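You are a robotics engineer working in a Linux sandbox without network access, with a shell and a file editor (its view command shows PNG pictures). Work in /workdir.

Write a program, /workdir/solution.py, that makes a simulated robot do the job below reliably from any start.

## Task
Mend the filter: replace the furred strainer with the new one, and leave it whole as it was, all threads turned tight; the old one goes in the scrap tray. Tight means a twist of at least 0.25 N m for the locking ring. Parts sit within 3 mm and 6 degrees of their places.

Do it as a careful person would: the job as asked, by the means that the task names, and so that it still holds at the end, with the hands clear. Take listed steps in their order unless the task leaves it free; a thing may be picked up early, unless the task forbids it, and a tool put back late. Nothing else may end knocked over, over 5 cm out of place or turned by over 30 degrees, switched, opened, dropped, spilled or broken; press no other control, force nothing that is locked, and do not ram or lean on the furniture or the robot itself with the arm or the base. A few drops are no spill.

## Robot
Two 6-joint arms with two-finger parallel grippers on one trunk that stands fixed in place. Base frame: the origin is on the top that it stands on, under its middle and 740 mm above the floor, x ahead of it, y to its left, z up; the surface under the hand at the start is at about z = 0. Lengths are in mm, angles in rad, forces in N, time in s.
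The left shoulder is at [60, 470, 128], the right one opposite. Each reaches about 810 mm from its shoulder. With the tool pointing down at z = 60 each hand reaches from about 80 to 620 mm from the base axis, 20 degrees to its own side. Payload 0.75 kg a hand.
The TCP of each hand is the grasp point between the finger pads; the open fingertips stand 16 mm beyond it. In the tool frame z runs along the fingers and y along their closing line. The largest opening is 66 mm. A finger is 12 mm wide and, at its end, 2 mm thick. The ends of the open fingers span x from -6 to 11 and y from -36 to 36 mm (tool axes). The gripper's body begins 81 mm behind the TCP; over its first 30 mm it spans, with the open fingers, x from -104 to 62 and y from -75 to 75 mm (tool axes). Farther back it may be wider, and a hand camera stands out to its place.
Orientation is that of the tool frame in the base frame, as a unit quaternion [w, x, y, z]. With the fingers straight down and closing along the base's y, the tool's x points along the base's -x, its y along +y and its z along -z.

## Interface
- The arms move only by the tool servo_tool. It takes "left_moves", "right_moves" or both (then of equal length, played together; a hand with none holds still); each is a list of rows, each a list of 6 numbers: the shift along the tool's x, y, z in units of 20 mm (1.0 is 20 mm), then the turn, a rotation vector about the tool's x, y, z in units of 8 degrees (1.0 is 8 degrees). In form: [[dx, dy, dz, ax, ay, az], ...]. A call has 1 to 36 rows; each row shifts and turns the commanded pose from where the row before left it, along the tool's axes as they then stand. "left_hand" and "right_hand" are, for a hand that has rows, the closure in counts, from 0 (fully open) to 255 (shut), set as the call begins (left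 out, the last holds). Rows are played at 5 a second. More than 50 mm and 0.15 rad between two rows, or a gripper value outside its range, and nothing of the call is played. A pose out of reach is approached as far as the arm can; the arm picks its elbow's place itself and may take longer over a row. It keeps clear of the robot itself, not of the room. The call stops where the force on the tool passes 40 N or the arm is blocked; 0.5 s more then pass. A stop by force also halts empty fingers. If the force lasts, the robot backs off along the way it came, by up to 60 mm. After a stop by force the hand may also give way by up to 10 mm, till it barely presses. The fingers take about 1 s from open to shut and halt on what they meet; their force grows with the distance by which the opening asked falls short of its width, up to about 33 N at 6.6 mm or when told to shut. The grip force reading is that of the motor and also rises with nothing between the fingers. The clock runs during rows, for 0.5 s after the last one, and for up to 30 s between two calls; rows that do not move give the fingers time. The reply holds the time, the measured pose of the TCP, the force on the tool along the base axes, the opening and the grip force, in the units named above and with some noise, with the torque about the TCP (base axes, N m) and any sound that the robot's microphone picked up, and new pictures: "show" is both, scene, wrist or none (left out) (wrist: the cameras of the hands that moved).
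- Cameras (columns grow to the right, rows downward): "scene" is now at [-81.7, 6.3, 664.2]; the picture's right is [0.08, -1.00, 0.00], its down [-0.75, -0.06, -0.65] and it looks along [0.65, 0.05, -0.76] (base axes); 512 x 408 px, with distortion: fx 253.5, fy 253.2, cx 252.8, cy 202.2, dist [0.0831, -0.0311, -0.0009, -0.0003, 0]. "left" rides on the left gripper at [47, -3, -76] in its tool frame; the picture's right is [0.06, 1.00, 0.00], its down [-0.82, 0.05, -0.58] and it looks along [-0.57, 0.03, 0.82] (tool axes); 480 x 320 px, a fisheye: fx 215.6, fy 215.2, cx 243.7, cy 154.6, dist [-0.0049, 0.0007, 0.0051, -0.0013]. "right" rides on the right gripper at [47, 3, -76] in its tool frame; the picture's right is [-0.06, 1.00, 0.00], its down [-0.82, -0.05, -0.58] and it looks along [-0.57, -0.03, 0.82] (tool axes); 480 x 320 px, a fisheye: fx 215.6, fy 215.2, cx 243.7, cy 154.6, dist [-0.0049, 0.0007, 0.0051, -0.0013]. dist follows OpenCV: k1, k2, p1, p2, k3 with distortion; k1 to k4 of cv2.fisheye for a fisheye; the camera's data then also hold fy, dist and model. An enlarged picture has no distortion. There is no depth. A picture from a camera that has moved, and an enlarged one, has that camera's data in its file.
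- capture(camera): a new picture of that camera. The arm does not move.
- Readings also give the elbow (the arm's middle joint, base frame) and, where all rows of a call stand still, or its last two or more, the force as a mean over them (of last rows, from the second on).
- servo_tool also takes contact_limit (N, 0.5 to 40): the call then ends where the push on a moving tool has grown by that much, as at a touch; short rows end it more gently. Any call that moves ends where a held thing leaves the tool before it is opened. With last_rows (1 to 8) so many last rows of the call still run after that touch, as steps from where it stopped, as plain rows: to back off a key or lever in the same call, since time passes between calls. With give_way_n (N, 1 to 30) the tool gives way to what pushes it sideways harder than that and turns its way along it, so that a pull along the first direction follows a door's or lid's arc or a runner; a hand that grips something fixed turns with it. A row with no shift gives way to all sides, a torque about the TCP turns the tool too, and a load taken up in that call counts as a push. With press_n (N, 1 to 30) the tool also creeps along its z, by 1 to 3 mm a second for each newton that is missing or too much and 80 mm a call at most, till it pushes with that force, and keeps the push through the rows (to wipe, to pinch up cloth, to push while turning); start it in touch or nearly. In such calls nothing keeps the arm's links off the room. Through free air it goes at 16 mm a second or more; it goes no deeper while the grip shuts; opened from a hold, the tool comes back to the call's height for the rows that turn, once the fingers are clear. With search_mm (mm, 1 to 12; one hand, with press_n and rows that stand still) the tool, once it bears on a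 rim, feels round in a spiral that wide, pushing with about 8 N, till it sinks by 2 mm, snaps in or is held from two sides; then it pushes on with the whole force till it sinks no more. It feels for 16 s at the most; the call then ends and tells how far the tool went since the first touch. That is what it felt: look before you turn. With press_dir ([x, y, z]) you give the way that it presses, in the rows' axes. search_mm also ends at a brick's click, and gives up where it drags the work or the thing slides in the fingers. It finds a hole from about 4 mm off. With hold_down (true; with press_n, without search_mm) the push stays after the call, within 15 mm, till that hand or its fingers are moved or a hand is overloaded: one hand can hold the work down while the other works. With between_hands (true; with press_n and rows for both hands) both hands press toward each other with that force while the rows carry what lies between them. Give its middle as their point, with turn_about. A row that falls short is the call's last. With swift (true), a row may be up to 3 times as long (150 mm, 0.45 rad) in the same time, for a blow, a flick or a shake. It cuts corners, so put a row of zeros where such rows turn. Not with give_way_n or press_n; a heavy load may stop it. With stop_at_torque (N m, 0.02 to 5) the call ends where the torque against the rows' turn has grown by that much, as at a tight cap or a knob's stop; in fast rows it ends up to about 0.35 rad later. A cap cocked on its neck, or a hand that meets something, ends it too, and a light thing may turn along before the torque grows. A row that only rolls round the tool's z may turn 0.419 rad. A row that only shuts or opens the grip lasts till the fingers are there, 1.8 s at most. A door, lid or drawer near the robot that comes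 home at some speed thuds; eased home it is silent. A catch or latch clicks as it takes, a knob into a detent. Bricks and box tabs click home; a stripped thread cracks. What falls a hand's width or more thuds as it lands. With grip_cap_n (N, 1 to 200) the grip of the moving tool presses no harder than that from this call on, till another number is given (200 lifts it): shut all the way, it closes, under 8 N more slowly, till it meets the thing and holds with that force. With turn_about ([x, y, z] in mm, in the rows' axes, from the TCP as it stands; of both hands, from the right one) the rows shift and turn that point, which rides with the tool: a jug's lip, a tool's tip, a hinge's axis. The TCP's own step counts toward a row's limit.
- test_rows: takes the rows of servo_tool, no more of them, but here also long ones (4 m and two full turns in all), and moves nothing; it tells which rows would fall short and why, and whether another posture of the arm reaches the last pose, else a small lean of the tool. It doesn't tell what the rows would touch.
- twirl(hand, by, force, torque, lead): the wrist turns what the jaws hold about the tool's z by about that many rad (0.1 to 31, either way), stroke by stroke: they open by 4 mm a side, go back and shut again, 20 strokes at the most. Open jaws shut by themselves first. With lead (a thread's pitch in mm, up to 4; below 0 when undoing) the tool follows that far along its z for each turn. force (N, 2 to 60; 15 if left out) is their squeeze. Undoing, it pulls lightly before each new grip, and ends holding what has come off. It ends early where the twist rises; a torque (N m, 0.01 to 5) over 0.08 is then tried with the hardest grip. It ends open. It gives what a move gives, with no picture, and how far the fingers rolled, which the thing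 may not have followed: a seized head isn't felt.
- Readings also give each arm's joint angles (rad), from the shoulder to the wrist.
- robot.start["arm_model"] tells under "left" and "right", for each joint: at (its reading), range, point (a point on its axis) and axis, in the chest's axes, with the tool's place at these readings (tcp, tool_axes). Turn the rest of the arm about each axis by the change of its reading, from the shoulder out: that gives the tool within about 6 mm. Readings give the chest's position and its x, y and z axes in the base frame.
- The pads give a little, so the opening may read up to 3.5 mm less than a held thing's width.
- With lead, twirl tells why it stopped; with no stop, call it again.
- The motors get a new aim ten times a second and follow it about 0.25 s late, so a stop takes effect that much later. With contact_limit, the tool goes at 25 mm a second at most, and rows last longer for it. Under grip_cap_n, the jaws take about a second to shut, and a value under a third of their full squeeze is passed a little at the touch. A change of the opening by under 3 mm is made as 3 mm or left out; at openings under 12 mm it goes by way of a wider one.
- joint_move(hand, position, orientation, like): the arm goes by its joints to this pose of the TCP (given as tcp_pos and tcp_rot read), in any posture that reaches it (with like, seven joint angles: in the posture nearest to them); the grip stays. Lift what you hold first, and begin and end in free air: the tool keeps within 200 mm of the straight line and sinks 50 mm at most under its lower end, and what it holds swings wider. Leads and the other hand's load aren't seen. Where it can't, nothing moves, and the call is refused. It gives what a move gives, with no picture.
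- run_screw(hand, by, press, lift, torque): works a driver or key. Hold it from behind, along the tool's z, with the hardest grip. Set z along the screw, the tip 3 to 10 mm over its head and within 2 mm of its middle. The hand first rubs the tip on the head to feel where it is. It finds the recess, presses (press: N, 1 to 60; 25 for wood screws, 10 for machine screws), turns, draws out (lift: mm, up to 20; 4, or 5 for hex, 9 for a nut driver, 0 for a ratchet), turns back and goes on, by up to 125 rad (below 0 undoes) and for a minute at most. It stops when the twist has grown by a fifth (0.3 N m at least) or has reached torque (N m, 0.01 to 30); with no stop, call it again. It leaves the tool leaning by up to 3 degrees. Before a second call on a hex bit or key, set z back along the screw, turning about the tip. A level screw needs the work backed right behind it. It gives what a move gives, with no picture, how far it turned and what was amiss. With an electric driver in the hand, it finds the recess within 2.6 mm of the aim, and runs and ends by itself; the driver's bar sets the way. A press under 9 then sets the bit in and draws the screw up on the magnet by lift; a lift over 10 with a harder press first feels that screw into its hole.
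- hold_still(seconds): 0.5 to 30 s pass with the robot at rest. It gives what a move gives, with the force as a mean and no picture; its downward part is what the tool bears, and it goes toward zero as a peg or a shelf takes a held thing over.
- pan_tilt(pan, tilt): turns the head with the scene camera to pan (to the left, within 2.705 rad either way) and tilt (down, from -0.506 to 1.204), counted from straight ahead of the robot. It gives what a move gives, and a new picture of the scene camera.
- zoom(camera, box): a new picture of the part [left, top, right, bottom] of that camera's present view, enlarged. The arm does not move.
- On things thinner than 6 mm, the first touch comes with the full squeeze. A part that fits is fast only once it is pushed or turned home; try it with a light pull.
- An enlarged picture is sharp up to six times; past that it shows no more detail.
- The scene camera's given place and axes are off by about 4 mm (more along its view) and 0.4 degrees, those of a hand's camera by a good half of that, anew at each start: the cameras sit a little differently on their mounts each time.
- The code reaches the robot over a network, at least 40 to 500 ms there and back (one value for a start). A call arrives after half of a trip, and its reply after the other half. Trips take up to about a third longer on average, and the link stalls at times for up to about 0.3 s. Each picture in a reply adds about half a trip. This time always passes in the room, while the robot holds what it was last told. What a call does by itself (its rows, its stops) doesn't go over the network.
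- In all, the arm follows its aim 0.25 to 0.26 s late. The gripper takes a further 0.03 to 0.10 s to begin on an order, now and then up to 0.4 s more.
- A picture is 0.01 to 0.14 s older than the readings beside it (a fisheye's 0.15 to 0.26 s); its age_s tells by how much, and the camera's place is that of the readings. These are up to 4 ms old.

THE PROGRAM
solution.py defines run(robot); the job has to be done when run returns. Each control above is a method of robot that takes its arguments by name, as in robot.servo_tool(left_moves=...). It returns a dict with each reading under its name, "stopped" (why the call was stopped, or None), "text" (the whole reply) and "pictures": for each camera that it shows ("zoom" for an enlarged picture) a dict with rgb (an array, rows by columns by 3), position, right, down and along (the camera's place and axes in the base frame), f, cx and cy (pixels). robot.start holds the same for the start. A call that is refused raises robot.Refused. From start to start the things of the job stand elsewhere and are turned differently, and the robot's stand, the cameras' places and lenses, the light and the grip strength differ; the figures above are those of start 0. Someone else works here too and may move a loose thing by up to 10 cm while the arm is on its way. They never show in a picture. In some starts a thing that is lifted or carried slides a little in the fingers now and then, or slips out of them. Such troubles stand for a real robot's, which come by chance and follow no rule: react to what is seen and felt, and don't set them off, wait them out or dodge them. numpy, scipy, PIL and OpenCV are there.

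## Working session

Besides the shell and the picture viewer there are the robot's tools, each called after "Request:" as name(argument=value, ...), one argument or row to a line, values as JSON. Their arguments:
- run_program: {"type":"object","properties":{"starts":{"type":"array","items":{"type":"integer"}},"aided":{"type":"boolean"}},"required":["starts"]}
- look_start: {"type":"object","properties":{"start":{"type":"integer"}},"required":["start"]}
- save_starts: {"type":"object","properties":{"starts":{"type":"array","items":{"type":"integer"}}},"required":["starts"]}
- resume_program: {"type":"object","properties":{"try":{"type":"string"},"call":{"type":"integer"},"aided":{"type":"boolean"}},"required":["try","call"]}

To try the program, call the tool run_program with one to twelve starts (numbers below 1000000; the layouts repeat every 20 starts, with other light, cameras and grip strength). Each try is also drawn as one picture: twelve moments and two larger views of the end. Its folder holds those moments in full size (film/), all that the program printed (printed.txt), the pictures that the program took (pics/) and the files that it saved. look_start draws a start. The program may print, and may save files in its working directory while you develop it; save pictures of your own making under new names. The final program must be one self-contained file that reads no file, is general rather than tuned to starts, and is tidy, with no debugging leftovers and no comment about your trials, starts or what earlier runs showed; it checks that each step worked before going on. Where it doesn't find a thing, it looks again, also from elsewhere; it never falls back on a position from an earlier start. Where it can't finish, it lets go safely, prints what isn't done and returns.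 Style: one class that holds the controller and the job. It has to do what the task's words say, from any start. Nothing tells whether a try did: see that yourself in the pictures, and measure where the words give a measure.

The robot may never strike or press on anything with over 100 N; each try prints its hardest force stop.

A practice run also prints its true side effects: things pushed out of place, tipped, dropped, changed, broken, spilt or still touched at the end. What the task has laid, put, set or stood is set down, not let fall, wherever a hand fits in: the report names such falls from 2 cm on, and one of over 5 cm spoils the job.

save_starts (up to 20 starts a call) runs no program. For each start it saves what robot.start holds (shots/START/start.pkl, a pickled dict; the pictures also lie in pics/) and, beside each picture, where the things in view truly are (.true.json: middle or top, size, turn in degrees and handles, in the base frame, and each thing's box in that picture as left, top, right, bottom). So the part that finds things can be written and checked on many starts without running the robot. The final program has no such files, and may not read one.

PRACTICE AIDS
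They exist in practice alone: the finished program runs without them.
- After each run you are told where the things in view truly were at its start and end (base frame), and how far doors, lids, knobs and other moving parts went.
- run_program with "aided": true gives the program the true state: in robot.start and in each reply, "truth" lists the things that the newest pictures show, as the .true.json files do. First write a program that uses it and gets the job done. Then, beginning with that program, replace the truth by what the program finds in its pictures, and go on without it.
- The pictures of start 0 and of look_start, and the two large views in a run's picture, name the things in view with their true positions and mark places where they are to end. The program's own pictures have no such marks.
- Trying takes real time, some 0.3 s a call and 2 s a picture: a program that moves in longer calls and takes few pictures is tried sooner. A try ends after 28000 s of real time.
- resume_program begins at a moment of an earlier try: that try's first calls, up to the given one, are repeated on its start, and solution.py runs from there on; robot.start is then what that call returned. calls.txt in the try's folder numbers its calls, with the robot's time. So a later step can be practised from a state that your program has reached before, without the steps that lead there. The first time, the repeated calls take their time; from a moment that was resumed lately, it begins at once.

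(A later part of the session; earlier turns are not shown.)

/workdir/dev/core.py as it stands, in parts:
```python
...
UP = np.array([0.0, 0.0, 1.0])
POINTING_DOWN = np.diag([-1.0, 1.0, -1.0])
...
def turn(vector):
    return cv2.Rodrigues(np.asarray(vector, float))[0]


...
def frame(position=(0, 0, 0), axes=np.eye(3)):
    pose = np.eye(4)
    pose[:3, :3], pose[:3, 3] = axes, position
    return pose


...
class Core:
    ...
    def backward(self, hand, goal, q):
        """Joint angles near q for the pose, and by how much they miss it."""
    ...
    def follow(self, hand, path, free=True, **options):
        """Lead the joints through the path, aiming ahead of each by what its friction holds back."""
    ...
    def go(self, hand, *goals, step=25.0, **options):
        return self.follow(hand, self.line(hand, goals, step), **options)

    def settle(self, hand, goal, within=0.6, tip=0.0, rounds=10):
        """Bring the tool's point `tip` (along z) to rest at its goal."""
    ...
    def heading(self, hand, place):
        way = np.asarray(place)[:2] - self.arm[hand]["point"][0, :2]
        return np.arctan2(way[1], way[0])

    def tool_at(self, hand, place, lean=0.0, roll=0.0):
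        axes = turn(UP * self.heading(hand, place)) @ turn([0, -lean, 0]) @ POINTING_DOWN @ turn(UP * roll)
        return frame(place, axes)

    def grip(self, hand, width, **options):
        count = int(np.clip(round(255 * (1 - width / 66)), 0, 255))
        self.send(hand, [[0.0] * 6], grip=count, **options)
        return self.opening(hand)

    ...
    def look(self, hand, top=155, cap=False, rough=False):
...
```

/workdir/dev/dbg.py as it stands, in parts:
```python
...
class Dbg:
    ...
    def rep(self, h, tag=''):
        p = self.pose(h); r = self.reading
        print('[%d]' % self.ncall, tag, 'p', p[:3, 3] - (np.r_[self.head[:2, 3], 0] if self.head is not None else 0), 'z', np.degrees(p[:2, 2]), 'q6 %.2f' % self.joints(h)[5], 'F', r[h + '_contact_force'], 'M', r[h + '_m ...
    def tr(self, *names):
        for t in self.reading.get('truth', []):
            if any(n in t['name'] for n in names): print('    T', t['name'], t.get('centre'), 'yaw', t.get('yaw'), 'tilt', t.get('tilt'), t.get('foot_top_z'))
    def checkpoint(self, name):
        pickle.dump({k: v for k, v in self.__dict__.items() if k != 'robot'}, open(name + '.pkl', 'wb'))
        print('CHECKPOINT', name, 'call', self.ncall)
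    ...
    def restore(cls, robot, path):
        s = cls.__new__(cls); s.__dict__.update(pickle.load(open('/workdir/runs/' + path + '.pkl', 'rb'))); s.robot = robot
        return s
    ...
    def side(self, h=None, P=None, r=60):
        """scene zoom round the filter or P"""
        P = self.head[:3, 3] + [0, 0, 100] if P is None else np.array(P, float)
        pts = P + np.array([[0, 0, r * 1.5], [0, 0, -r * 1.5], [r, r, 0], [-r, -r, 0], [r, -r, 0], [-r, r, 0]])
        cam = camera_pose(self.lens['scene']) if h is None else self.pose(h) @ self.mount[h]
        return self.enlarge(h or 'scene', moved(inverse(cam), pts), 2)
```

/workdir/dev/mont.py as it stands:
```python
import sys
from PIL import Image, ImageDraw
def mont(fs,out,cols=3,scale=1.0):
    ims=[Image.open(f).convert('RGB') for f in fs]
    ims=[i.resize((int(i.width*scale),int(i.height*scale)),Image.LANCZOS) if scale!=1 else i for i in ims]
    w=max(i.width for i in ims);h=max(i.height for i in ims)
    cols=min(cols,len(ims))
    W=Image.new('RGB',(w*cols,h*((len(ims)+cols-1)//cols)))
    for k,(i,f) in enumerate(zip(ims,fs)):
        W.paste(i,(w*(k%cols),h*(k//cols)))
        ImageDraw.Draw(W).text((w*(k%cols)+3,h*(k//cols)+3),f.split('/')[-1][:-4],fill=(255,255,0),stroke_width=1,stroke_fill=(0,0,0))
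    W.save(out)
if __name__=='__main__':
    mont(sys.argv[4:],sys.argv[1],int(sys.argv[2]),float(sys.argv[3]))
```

View /tmp/a.png

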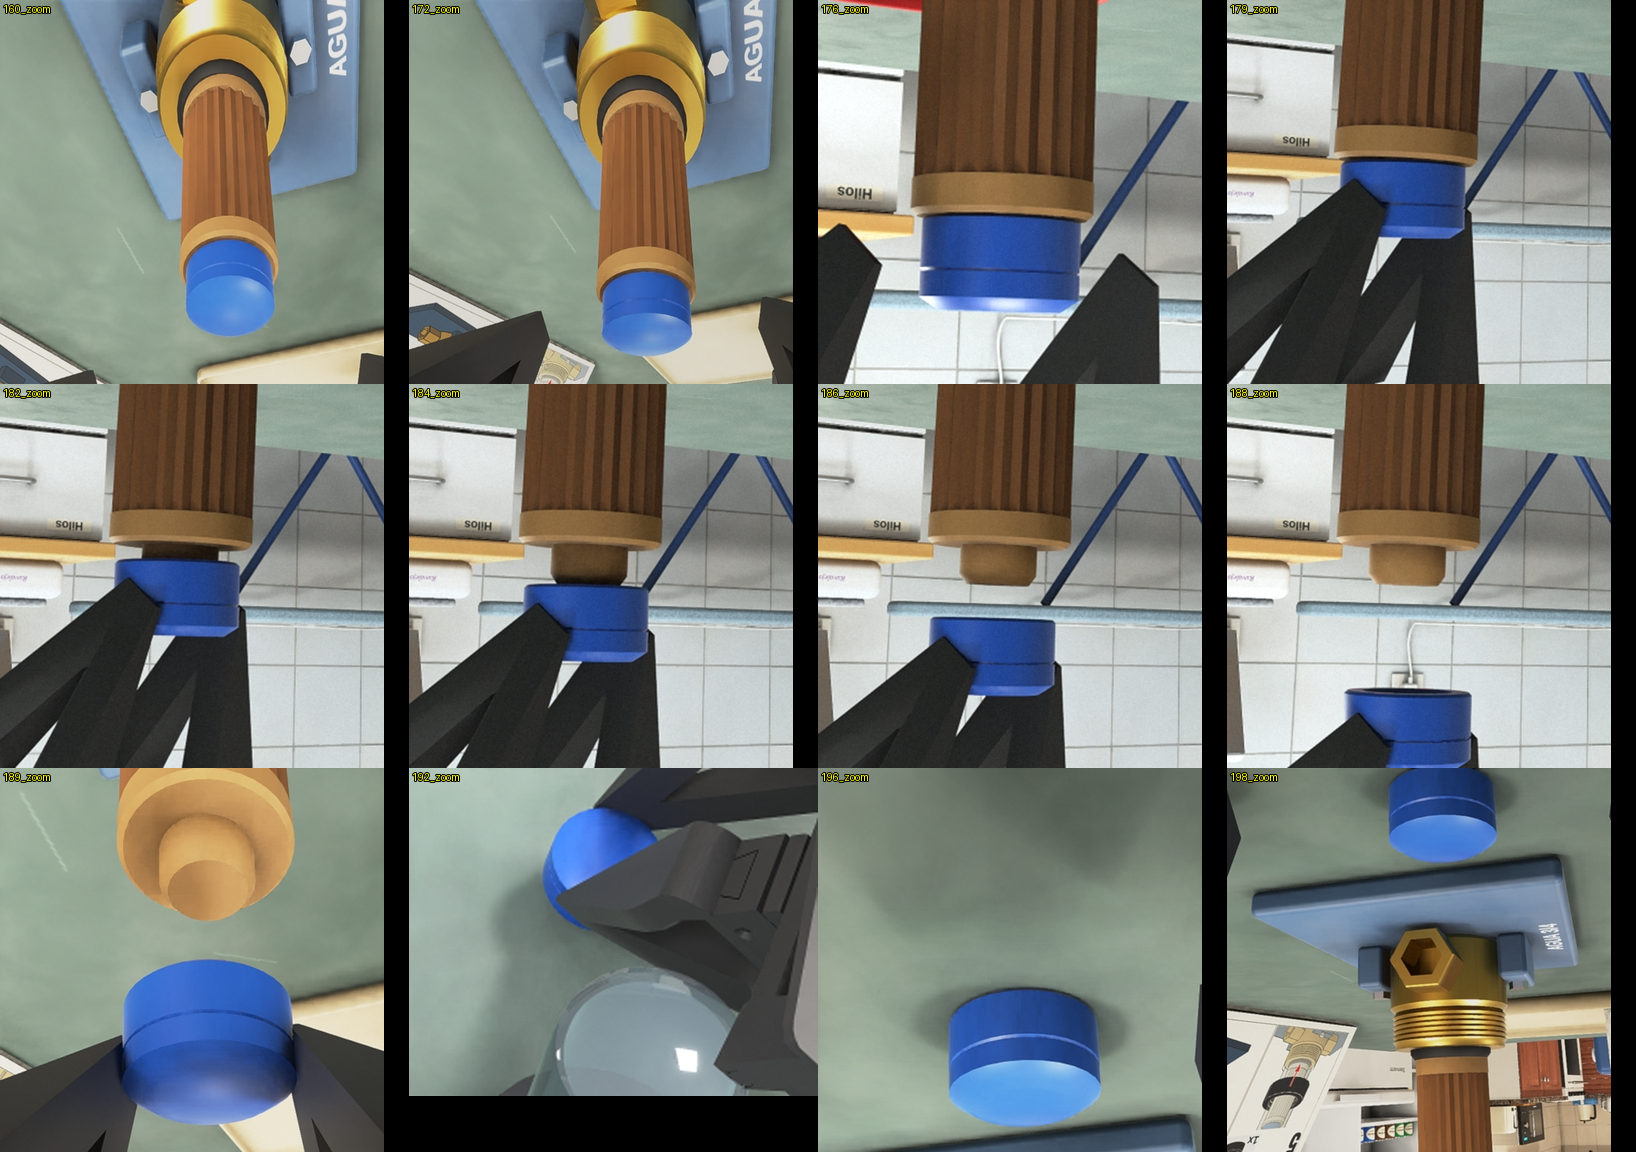

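View /tmp/b.png

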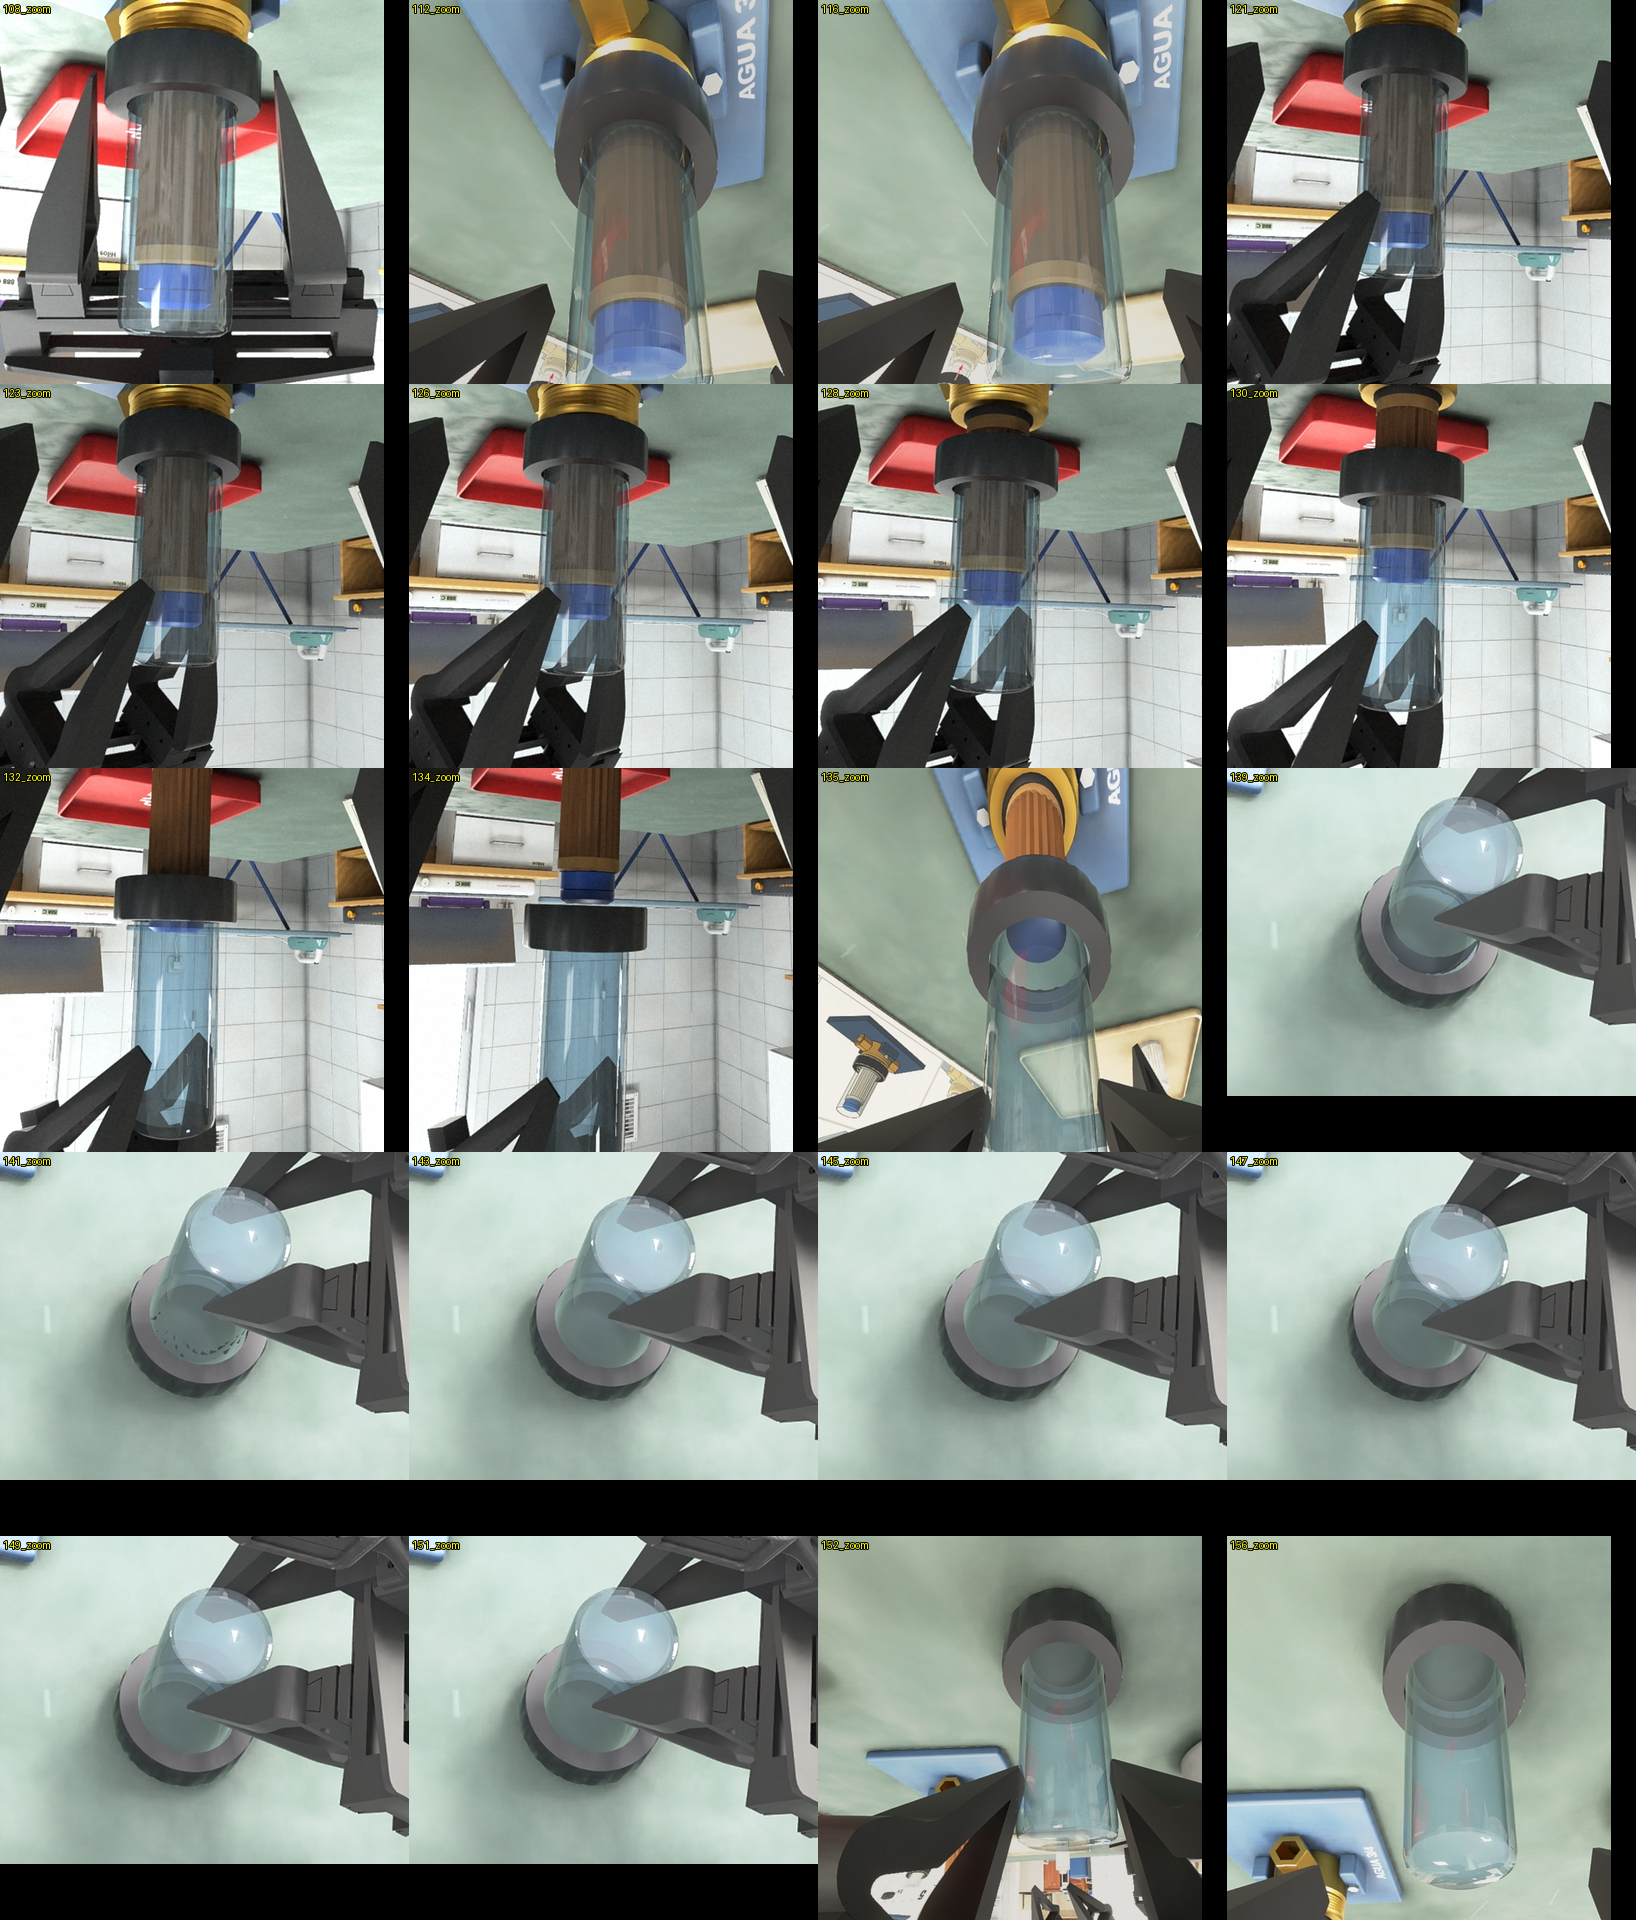

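```bash
cd /workdir && python3 - <<'E'
import json
for s in range(20):
    T={t['name']:t for t in json.load(open(f'shots/{s}/pics/000_scene.true.json'))['things']}
    print(s,*[(k[:9],T[k]['centre'][:2],T[k]['yaw']) for k in('inlet filter head','new strainer','cartridge tray','scrap tray','filter leaflet') if k in T], [k for k in T if k not in('inlet filter head','new strainer','cartridge tray','scrap tray','filter leaflet','scrap','centring cap','filter bowl','locking ring','furred strainer')])
E
python3 dev/mont.py /tmp/a.png 5 0.75 $(for i in $(seq 0 19); do echo shots/$i/pics/000_scene.png; done); cat dev/e7.py; cat runs/008_start6/solution.py | tail -30
```

```text
0 ('inlet fil', [314.0, -22.0], -52.0) ('new strai', [278.0, 219.0], -78.0) ('cartridge', [325.0, 285.0], -78.0) ('scrap tra', [329.0, -214.0], -96.0) ('filter le', [605.0, 40.0], -90.0) []
1 ('inlet fil', [385.0, 1.0], -82.0) ('new strai', [278.0, 171.0], -74.0) ('cartridge', [321.0, 240.0], -74.0) ('scrap tra', [322.0, -254.0], -110.0) ('filter le', [605.0, -10.0], -90.0) []
2 ('inlet fil', [298.0, 3.0], -53.0) ('new strai', [231.0, 206.0], -85.0) ('cartridge', [286.0, 267.0], -85.0) ('scrap tra', [276.0, -231.0], -61.0) ('filter le', [555.0, -10.0], -90.0) []
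3 ('inlet fil', [401.0, 53.0], -124.0) ('new strai', [271.0, 253.0], -83.0) ('cartridge', [324.0, 315.0], -83.0) ('scrap tra', [333.0, -219.0], -84.0) ('filter le', [611.0, 28.0], -90.0) []
4 ('inlet fil', [317.0, 53.0], -57.0) ('new strai', [227.0, 275.0], -102.0) ('cartridge', [297.0, 316.0], -102.0) ('scrap tra', [292.0, -218.0], -84.0) ('filter le', [555.0, 40.0], -90.0) []
5 ('inlet fil', [246.0, -78.0], -86.0) ('new strai', [270.0, 146.0], -83.0) ('cartridge', [323.0, 207.0], -83.0) ('scrap tra', [326.0, -252.0], -93.0) ('filter le', [604.0, -8.0], -91.0) []
6 ('inlet fil', [272.0, -14.0], -104.0) ('new strai', [252.0, 274.0], -99.0) ('cartridge', [320.0, 319.0], -99.0) ('scrap tra', [337.0, -236.0], -90.0) ('filter le', [610.0, 48.0], -90.0) []
7 ('inlet fil', [294.0, -57.0], -60.0) ('new strai', [252.0, 110.0], -89.0) ('cartridge', [311.0, 165.0], -89.0) ('scrap tra', [383.0, -345.0], -116.0) ('filter le', [605.0, -60.0], -90.0) []
8 ('inlet fil', [157.0, -46.0], -63.0) ('new strai', [190.0, 232.0], -103.0) ('cartridge', [261.0, 272.0], -103.0) ('scrap tra', [326.0, -255.0], -85.0) ('filter le', [556.0, -6.0], -89.0) []
9 ('inlet fil', [195.0, 42.0], -48.0) ('new strai', [301.0, 267.0], -91.0) ('cartridge', [361.0, 322.0], -91.0) ('scrap tra', [349.0, -160.0], -79.0) ('filter le', [605.0, 90.0], -90.0) []
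10 ('inlet fil', [235.0, -56.0], -91.0) ('new strai', [202.0, 255.0], -116.0) ('cartridge', [280.0, 278.0], -116.0) ('scrap tra', [288.0, -253.0], -107.0) ('filter le', [555.0, -10.0], -90.0) []
11 ('inlet fil', [345.0, 63.0], -6.0) ('new strai', [256.0, 295.0], -95.0) ('cartridge', [321.0, 345.0], -95.0) ('scrap tra', [320.0, -181.0], -60.0) ('filter le', [606.0, 107.0], -91.0) []
12 ('inlet fil', [208.0, -27.0], -45.0) ('new strai', [230.0, 222.0], -90.0) ('cartridge', [290.0, 277.0], -90.0) ('scrap tra', [320.0, -288.0], -118.0) ('filter le', [555.0, -15.0], -89.0) []
13 ('inlet fil', [299.0, 115.0], -49.0) ('new strai', [276.0, 304.0], -78.0) ('cartridge', [323.0, 371.0], -78.0) ('scrap tra', [319.0, -147.0], -95.0) ('filter le', [605.0, 90.0], -90.0) []
14 ('inlet fil', [273.0, -125.0], -112.0) ('new strai', [284.0, 88.0], -68.0) ('cartridge', [319.0, 162.0], -68.0) ('scrap tra', [327.0, -321.0], -79.0) []
15 ('inlet fil', [206.0, 20.0], -98.0) ('new strai', [243.0, 238.0], -82.0) ('cartridge', [294.0, 301.0], -82.0) ('scrap tra', [257.0, -192.0], -87.0) ('filter le', [555.0, 111.0], -90.0) []
16 ('inlet fil', [253.0, 40.0], -36.0) ('new strai', [301.0, 225.0], -77.0) ('cartridge', [347.0, 292.0], -77.0) ('scrap tra', [312.0, -198.0], -85.0) ('filter le', [605.0, 40.0], -90.0) []
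17 ('inlet fil', [209.0, 41.0], -78.0) ('new strai', [254.0, 271.0], -100.0) ('cartridge', [322.0, 315.0], -100.0) ('scrap tra', [351.0, -245.0], -116.0) ('filter le', [605.0, 40.0], -90.0) []
18 ('inlet fil', [378.0, 32.0], -62.0) ('new strai', [268.0, 221.0], -78.0) ('cartridge', [316.0, 287.0], -78.0) ('scrap tra', [375.0, -191.0], -61.0) ('filter le', [605.0, 40.0], -90.0) []
19 ('inlet fil', [396.0, 63.0], -120.0) ('new strai', [250.0, 289.0], -91.0) ('cartridge', [311.0, 343.0], -91.0) ('scrap tra', [345.0, -163.0], -112.0) ('filter le', [605.0, 90.0], -90.0) []
class D(Dbg,Core):
    def at_ring(d,h,psi,z=56,back=0,lean=np.radians(35)):
        c=np.r_[d.head[:2,3],z]
        R=turn(UP*(d.heading(h,c)+psi))
        axes=R@turn([0,-lean,0])@POINTING_DOWN
        return frame(c-axes@[3,0,11+back],axes)
def run(robot):
    d=D.restore(robot,'008_start6/atring'); h='right'
    d.go(h,d.at_ring(h,-.6,z=58))
    z=58
    for k in range(12):
        d.go(h,*[d.at_ring(h,p,z) for p in np.linspace(-.6 if k==0 else .9,-.9,20 if k else 4)])
        d.settle(h,d.at_ring(h,-.9,z),1.5)
        d.grip(h,0); d.rep(h,'shut')
        d.go(h,*[d.at_ring(h,p,z+.5*(p+.9)) for p in np.linspace(-.9,.9,20)],free=False); d.rep(h,'turned')
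        d.grip(h,66); d.side('left',r=45); d.tr('ring','head','bowl')
        z=d.truth['locking ring']['centre'][2]+3
        t=d.truth['inlet filter head']; 
        if np.abs(np.array(t['centre'][:2])-d.head[:2,3]).max()>1.5: d.head[:2,3]=t['centre'][:2]
        d.checkpoint('s%d'%k)
        pts = P + np.array([[0, 0, r * 1.5], [0, 0, -r * 1.5], [r, r, 0], [-r, -r, 0], [r, -r, 0], [-r, r, 0]])
        cam = camera_pose(self.lens['scene']) if h is None else self.pose(h) @ self.mount[h]
        return self.enlarge(h or 'scene', moved(inverse(cam), pts), 2)
class D(Dbg,Core):
    def at_ring(d,h,psi,z=56,back=0,lean=np.radians(40)):
        c=np.r_[d.head[:2,3],z]
        R=turn(UP*(d.heading(h,c)+psi))
        axes=R@turn([0,-lean,0])@POINTING_DOWN
        return frame(c-axes@[3,0,11+back],axes)
def run(robot):
    d=D.fresh(robot)
    t=d.truth['inlet filter head']; c=np.r_[t['centre'][:2],0.]
    d.head=frame(c,turn(UP*np.radians(t['yaw'])))
    h='right'
    u=turn(UP*d.heading(h,c))[:,0]
    ul=turn(UP*d.heading('left',c))[:,0]
    d.go('left',d.tool_at('left',c-170*ul+UP*170,.6)); d.calibrate_mount('left'); d.look('left',cap=True,rough=True)
    d.go('left',d.tool_at('left',c-140*ul+UP*130,.8));d.look('left',cap=True)
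    d.go(h,d.tool_at(h,c-100*u+UP*200))
    d.calibrate_mount(h)
    d.look(h,cap=True,rough=True)
    d.go(h,d.at_ring(h,0,100,70)); d.look(h,cap=True)
    g=d.at_ring(h,-.6,back=30); d.go(h,g); d.look(h,cap=True)
    g=d.at_ring(h,-.6); d.go(h,g,step=6); d.settle(h,g,1.); d.look(h,cap=True); d.settle(h,g,1.); d.rep(h)
    d.side('left',r=50)
    d.checkpoint('atring')
    d.grip(h,0); d.rep(h,'shut'); d.side('left',r=50)
    for psi in np.r_[np.arange(-.57,-.4,.03),np.arange(-.35,.7,.15)]:
        d.go(h,d.at_ring(h,psi),free=False,show='scene'); d.rep(h,'%.2f'%psi); d.tr('ring','head')
    d.side('left',r=50)
```

View /tmp/a.png

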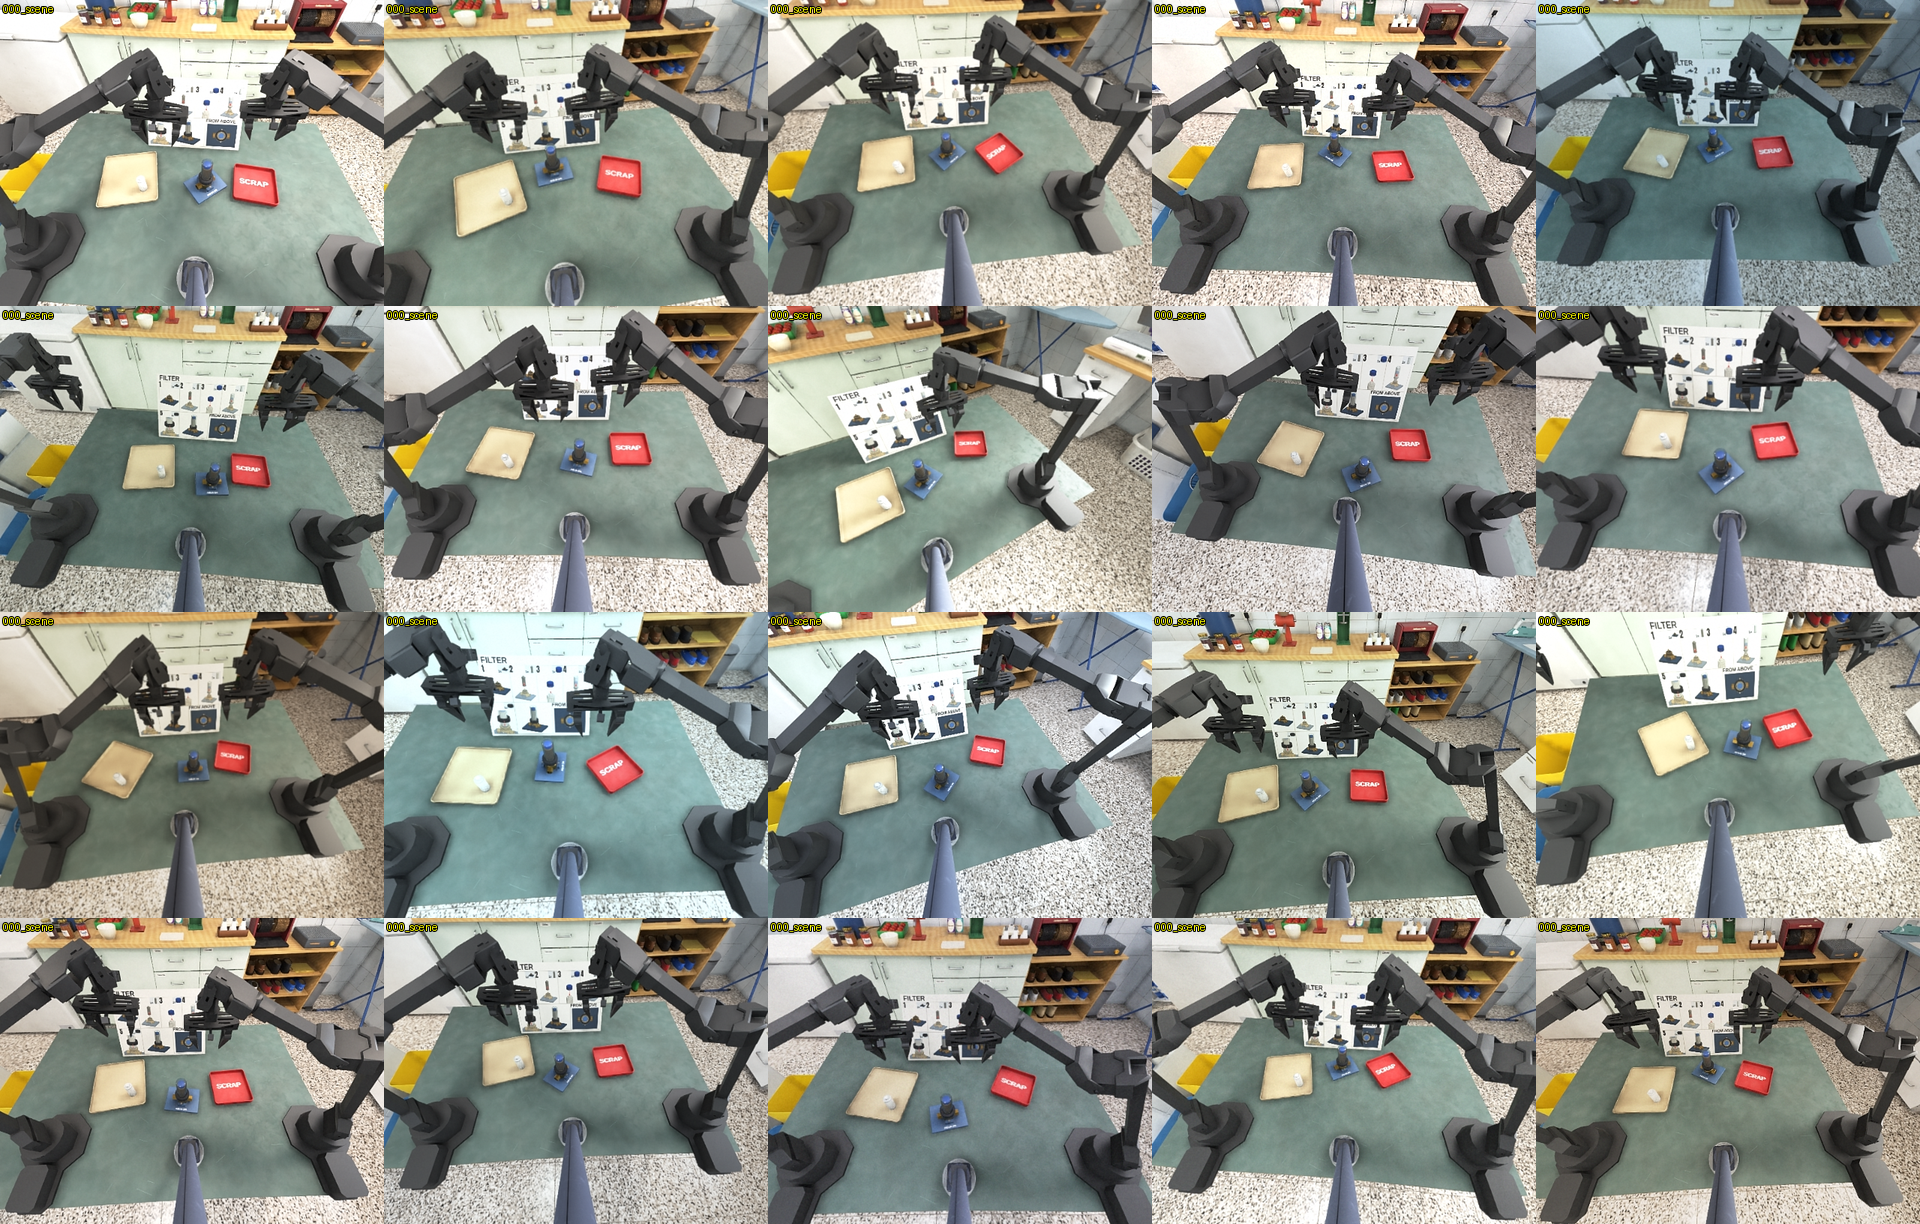

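```bash
cd /workdir && cat > dev/ex.py <<'E'
class D(Dbg,Core):
    def at(d,h,c,psi=0,back=0,lean=np.radians(35)):
        c=np.array(c,float)
        R=turn(UP*(d.heading(h,c)+psi))
        axes=R@turn([0,-lean,0])@POINTING_DOWN
        return frame(c-axes@[3,0,11+back],axes)
    def ax(d,z): return np.r_[d.head[:2,3],z]
    def jgo(d,h,goal,**k):
        q=np.array([d.heading(h,goal[:3,3])-d.heading(h,d.arm[h]['tool'][:3,3])+d.arm[h]['at'][0],0.2,0.8,0,1.0,0])
        q,m=d.backward(h,goal,q); assert m<1,m
        return d.follow(h,[q],**k)
E
cat > dev/e10.py <<'E'
def run(robot):
    d=D.restore(robot,'011_start6/capoff'); h='right'
    spot=np.array([360,-110,0.])
    d.go(h,d.at(h,spot+UP*170),d.at(h,spot+UP*30));d.go(h,d.at(h,spot+UP*11),step=3);d.rep(h); d.tr('cap')
    d.grip(h,50); d.go(h,d.at(h,spot+UP*11,back=40)); d.side(h,spot,r=20);d.tr('cap')
    L=np.radians(20)
    d.go(h,d.at(h,spot+UP*170),grip=0); d.jgo(h,d.at(h,d.ax(160),back=20,lean=L));d.look(h,top=140)
    g=d.at(h,d.ax(118),lean=L)
    d.settle(h,g,.8); d.look(h,top=140);d.settle(h,g,.8);d.rep(h)
    d.checkpoint('atold')
    d.grip(h,0); d.rep(h,'shut')
    for z in (120,123,127,133,150):
        d.go(h,d.at(h,d.ax(z),lean=L),free=False,step=3); d.rep(h,z); d.side('left',d.ax(70),r=22); d.tr('head','furred')
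    d.side(h,d.ax(90),r=35)
    d.checkpoint('oldoff')
    spot=np.array([337,-236,0.])
    d.go(h,d.at(h,d.ax(185),lean=L),d.at(h,spot+UP*185,lean=L),d.at(h,spot+UP*85,lean=L)); d.side(h,spot+UP*30,r=35); d.tr('furred')
    for z in (72,68,64,61):
        d.go(h,d.at(h,spot+UP*z,lean=L),free=False,step=3); d.rep(h,z); d.side(h,spot+UP*30,r=35); d.tr('furred')
    d.grip(h,66); d.go(h,d.at(h,spot+UP*64,back=60,lean=L));d.side(h,spot+UP*30,r=35); d.tr('furred')
    d.go(h,d.at(h,spot+UP*200,lean=L))
    c=d.ax(0); u=turn(UP*d.heading(h,c))[:,0]
    d.jgo(h,d.tool_at(h,c-140*u+UP*130,.8)); d.look(h,top=70); d.side(h,d.ax(60),r=22)
    h='left'
    spot=np.r_[d.truth['new strainer']['centre'][:2],0.]
    d.go(h,d.at(h,d.ax(200),back=50,lean=L)); d.look(h,top=70); d.side(h,d.ax(60),r=22)
    d.jgo(h,d.at(h,spot+UP*150,lean=L,back=30)); d.side(h,spot+UP*40,r=35)
    g=d.at(h,spot+UP*64,lean=L); d.go(h,g);d.settle(h,g,.8); d.side(h,spot+UP*40,r=35);d.rep(h)
    d.checkpoint('atnew')
    d.grip(h,0); d.rep(h,'shut');d.tr('new');d.side(h,spot+UP*40,r=35)
    d.go(h,d.at(h,spot+UP*160,lean=L),d.at(h,d.ax(150),lean=L)); d.look(h,top=170);d.settle(h,d.at(h,d.ax(140),lean=L),.6);d.tr('new','head')
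    d.side(h,d.ax(90),r=35); d.side('right',d.ax(75),r=22)
    d.checkpoint('newover')
E
cat dev/core.py dev/dbg.py dev/ex.py dev/e10.py > solution.py
```

```text
(no output)
```

Request:
resume_program(
  try="011_start6",
  call=155,
  aided=true,
)

```text
start 6: the program ran to its end; ended at 344 s after 83 calls; force stops 0; side effects: wf new is still touched; picture: runs/012_start6/film.png
truly, at the start (base frame, mm): inlet filter head middle [272.0, -14.0, 36.0], turned -104.0 degrees; new strainer middle [252.0, 274.0, 43.0], turned -99.0 degrees; centring cap middle [272.0, -14.0, 136.0], turned -104.0 degrees; filter bowl middle [272.0, -14.0, 103.0], turned -104.0 degrees; locking ring middle [272.0, -14.0, 54.0], turned -104.0 degrees; furred strainer middle [272.0, -14.0, 97.0], turned -104.0 degrees; scrap top [337.0, -236.0, 4.0], turned -90.0 degrees; scrap tray middle [337.0, -236.0, 13.0], turned -90.0 degrees; cartridge tray middle [320.0, 319.0, 7.0], turned -99.0 degrees; filter leaflet middle [610.0, 48.0, 133.0], turned -90.0 degrees
truly, at the end (base frame, mm): inlet filter head middle [271.0, -14.0, 36.0], turned -103.0 degrees; new strainer middle [270.0, -14.0, 118.0], turned -119.0 degrees; centring cap middle [359.0, -107.0, 8.0], turned -117.0 degrees; filter bowl middle [131.0, -128.0, 49.0], turned -90.0 degrees; locking ring middle [131.0, -129.0, 10.0], turned 64.0 degrees; furred strainer middle [338.0, -232.0, 43.0], turned -128.0 degrees; scrap top [337.0, -236.0, 4.0], turned -90.0 degrees; scrap tray middle [337.0, -236.0, 13.0], turned -90.0 degrees; filter leaflet middle [610.0, 48.0, 133.0], turned -90.0 degrees; cartridge tray middle [320.0, 319.0, 7.0], turned -99.0 degrees
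8.06 17.49] q6 -0.00 F [1.2, -0.3, -2.2] M [0.04, -0.06, 0.01] op 28.3 32.9
    T inlet filter head [271.0, -14.0, 36.0] yaw -103.0 tilt 0 [0.0, 71.0]
    T furred strainer [270.0, -14.0, 103.0] yaw -103.0 tilt 0 [64.0, 143.0]
[184] 133 p [ -0.78  -1.14 142.23] z [ 8.09 17.53] q6 -0.00 F [0.8, 0.0, -2.9] M [0.04, 0.01, 0.04] op 28.3 33.3
    T inlet filter head [271.0, -14.0, 36.0] yaw -103.0 tilt 0 [0.0, 71.0]
    T furred strainer [270.0, -15.0, 109.0] yaw -103.0 tilt 0 [70.0, 149.0]
[186] 150 p [ -1.23  -1.31 159.27] z [ 8.03 17.47] q6 -0.00 F [0.1, 0.9, -2.2] M [0.01, -0.02, 0.05] op 28.3 33.3
    T inlet filter head [271.0, -14.0, 36.0] yaw -103.0 tilt 0 [0.0, 71.0]
    T furred strainer [270.0, -15.0, 126.0] yaw -103.0 tilt 0 [87.0, 165.0]
CHECKPOINT oldoff call 188
    T furred strainer [336.0, -233.0, 67.0] yaw -128.0 tilt 1 [27.0, 106.0]
[191] 72 p [  64.11 -221.96   83.56] z [15.21 12.42] q6 0.02 F [0.4, -0.7, 0.6] M [-0.03, 0.08, 0.04] op 28.3 33.2
    T furred strainer [337.0, -234.0, 50.0] yaw -128.0 tilt 0 [11.0, 89.0]
[193] 68 p [  64.69 -221.     79.48] z [15.14 12.57] q6 0.01 F [0.2, 0.7, 1.4] M [-0.11, 0.02, -0.05] op 28.3 32.8
    T furred strainer [337.0, -233.0, 46.0] yaw -128.0 tilt 0 [7.0, 85.0]
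[195] 64 p [  64.79 -220.88   76.52] z [15.3  12.74] q6 0.01 F [-0.8, 0.5, 6.5] M [-0.21, 0.2, -0.01] op 28.3 32.7
    T furred strainer [337.0, -233.0, 43.0] yaw -128.0 tilt 0 [4.0, 82.0]
[197] 61 p [  65.71 -219.84   76.36] z [15.55 13.04] q6 0.01 F [-2.1, -1.9, 9.5] M [-0.12, 0.28, 0.02] op 28.3 33.3
    T furred strainer [338.0, -232.0, 43.0] yaw -128.0 tilt 0 [4.0, 82.0]
    T furred strainer [338.0, -232.0, 43.0] yaw -128.0 tilt 0 [4.0, 82.0]
[204] look right [-1.03 -2.16 -1.98  0.24  0.05 -0.2 ] 76 1.0 dbg/204_15.jpg
[207] look left [ 2.97 -3.   -4.77 -0.19 -0.05 -0.85] 63 1.0 dbg/207_16.jpg
[221] settle 9 [ 0.55 -1.59  1.61] 0.7 
[222]  p [-20.09 289.03  74.72] z [ 13.8  -14.02] q6 0.01 F [-0.4, -0.7, -1.8] M [0.06, 0.06, 0.03] op 65.9 0.1
CHECKPOINT atnew call 222
[223] shut p [-19.46 287.95  76.34] z [ 13.92 -14.28] q6 -0.00 F [-1.1, -0.6, 0.0] M [0.02, 0.0, 0.02] op 28.7 32.9
    T new strainer [250.0, 273.0, 43.0] yaw -99.0 tilt 0 [4.0, 82.0]
[226] look left [-0.   -0.09  0.13  0.09  0.04 -0.13] 53 1.0 dbg/226_17.jpg
[236] settle 9 [-1.32  0.17  0.54] 0.51 
    T inlet filter head [271.0, -14.0, 36.0] yaw -103.0 tilt 0 [0.0, 71.0]
    T new strainer [270.0, -14.0, 118.0] yaw -119.0 tilt 1 [78.0, 157.0]
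CHECKPOINT newover call 238
```

```bash
cd /workdir && head -22 runs/012_start6/printed.txt; python3 dev/mont.py /tmp/a.png 6 0.66 runs/012_start6/pics/*.png
```

```text
[157]  p [ 87.07 -97.43  21.81] z [21.37 25.55] q6 -0.00 F [-0.3, -1.3, 5.6] M [-0.04, 0.1, 0.06] op 24.5 32.5
    T centring cap [359.0, -107.0, 8.0] yaw -117.0 tilt 1 [0.0, 15.0]
    T centring cap [359.0, -107.0, 8.0] yaw -117.0 tilt 0 [0.0, 15.0]
[163] look right [ 0.84  1.28 -0.23  0.07 -0.06 -0.13] 40 1.0 dbg/163_13.jpg
[169] settle 6 [-0.51  0.21 -0.03] 0.09 
[170] look right [-1.54 -0.69  0.07 -0.08 -0.04  0.22] 38 1.0 dbg/170_14.jpg
[176] settle 6 [-0.16  0.52 -0.18] 0.32 
[176]  p [ -0.24  -1.37 129.54] z [ 8.12 17.88] q6 -0.00 F [-1.3, -5.3, -1.2] M [0.09, -0.01, -0.06] op 65.5 0.0
CHECKPOINT atold call 176
[177] shut p [ -0.52  -0.56 129.83] z [ 8.22 17.81] q6 0.00 F [-2.1, -5.4, -0.5] M [0.02, 0.0, 0.04] op 28.3 33.3
[178] 120 p [ -0.61  -0.66 130.44] z [ 8.19 17.76] q6 -0.00 F [-0.4, -0.9, -2.6] M [0.05, -0.1, -0.04] op 28.3 32.8
    T inlet filter head [271.0, -14.0, 36.0] yaw -103.0 tilt 0 [0.0, 71.0]
    T furred strainer [271.0, -14.0, 98.0] yaw -103.0 tilt 0 [59.0, 137.0]
[180] 123 p [ -0.91  -0.88 131.97] z [ 8.11 17.61] q6 -0.00 F [1.4, 0.6, -2.1] M [0.05, -0.05, -0.03] op 28.3 33.3
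    T inlet filter head [271.0, -14.0, 36.0] yaw -103.0 tilt 0 [0.0, 71.0]
    T furred strainer [270.0, -14.0, 99.0] yaw -103.0 tilt 0 [60.0, 138.0]
[182] 127 p [ -0.69  -0.51 136.18] z [ 8.06 17.49] q6 -0.00 F [1.2, -0.3, -2.2] M [0.04, -0.06, 0.01] op 28.3 32.9
    T inlet filter head [271.0, -14.0, 36.0] yaw -103.0 tilt 0 [0.0, 71.0]
    T furred strainer [270.0, -14.0, 103.0] yaw -103.0 tilt 0 [64.0, 143.0]
[184] 133 p [ -0.78  -1.14 142.23] z [ 8.09 17.53] q6 -0.00 F [0.8, 0.0, -2.9] M [0.04, 0.01, 0.04] op 28.3 33.3
    T inlet filter head [271.0, -14.0, 36.0] yaw -103.0 tilt 0 [0.0, 71.0]
    T furred strainer [270.0, -15.0, 109.0] yaw -103.0 tilt 0 [70.0, 149.0]
```

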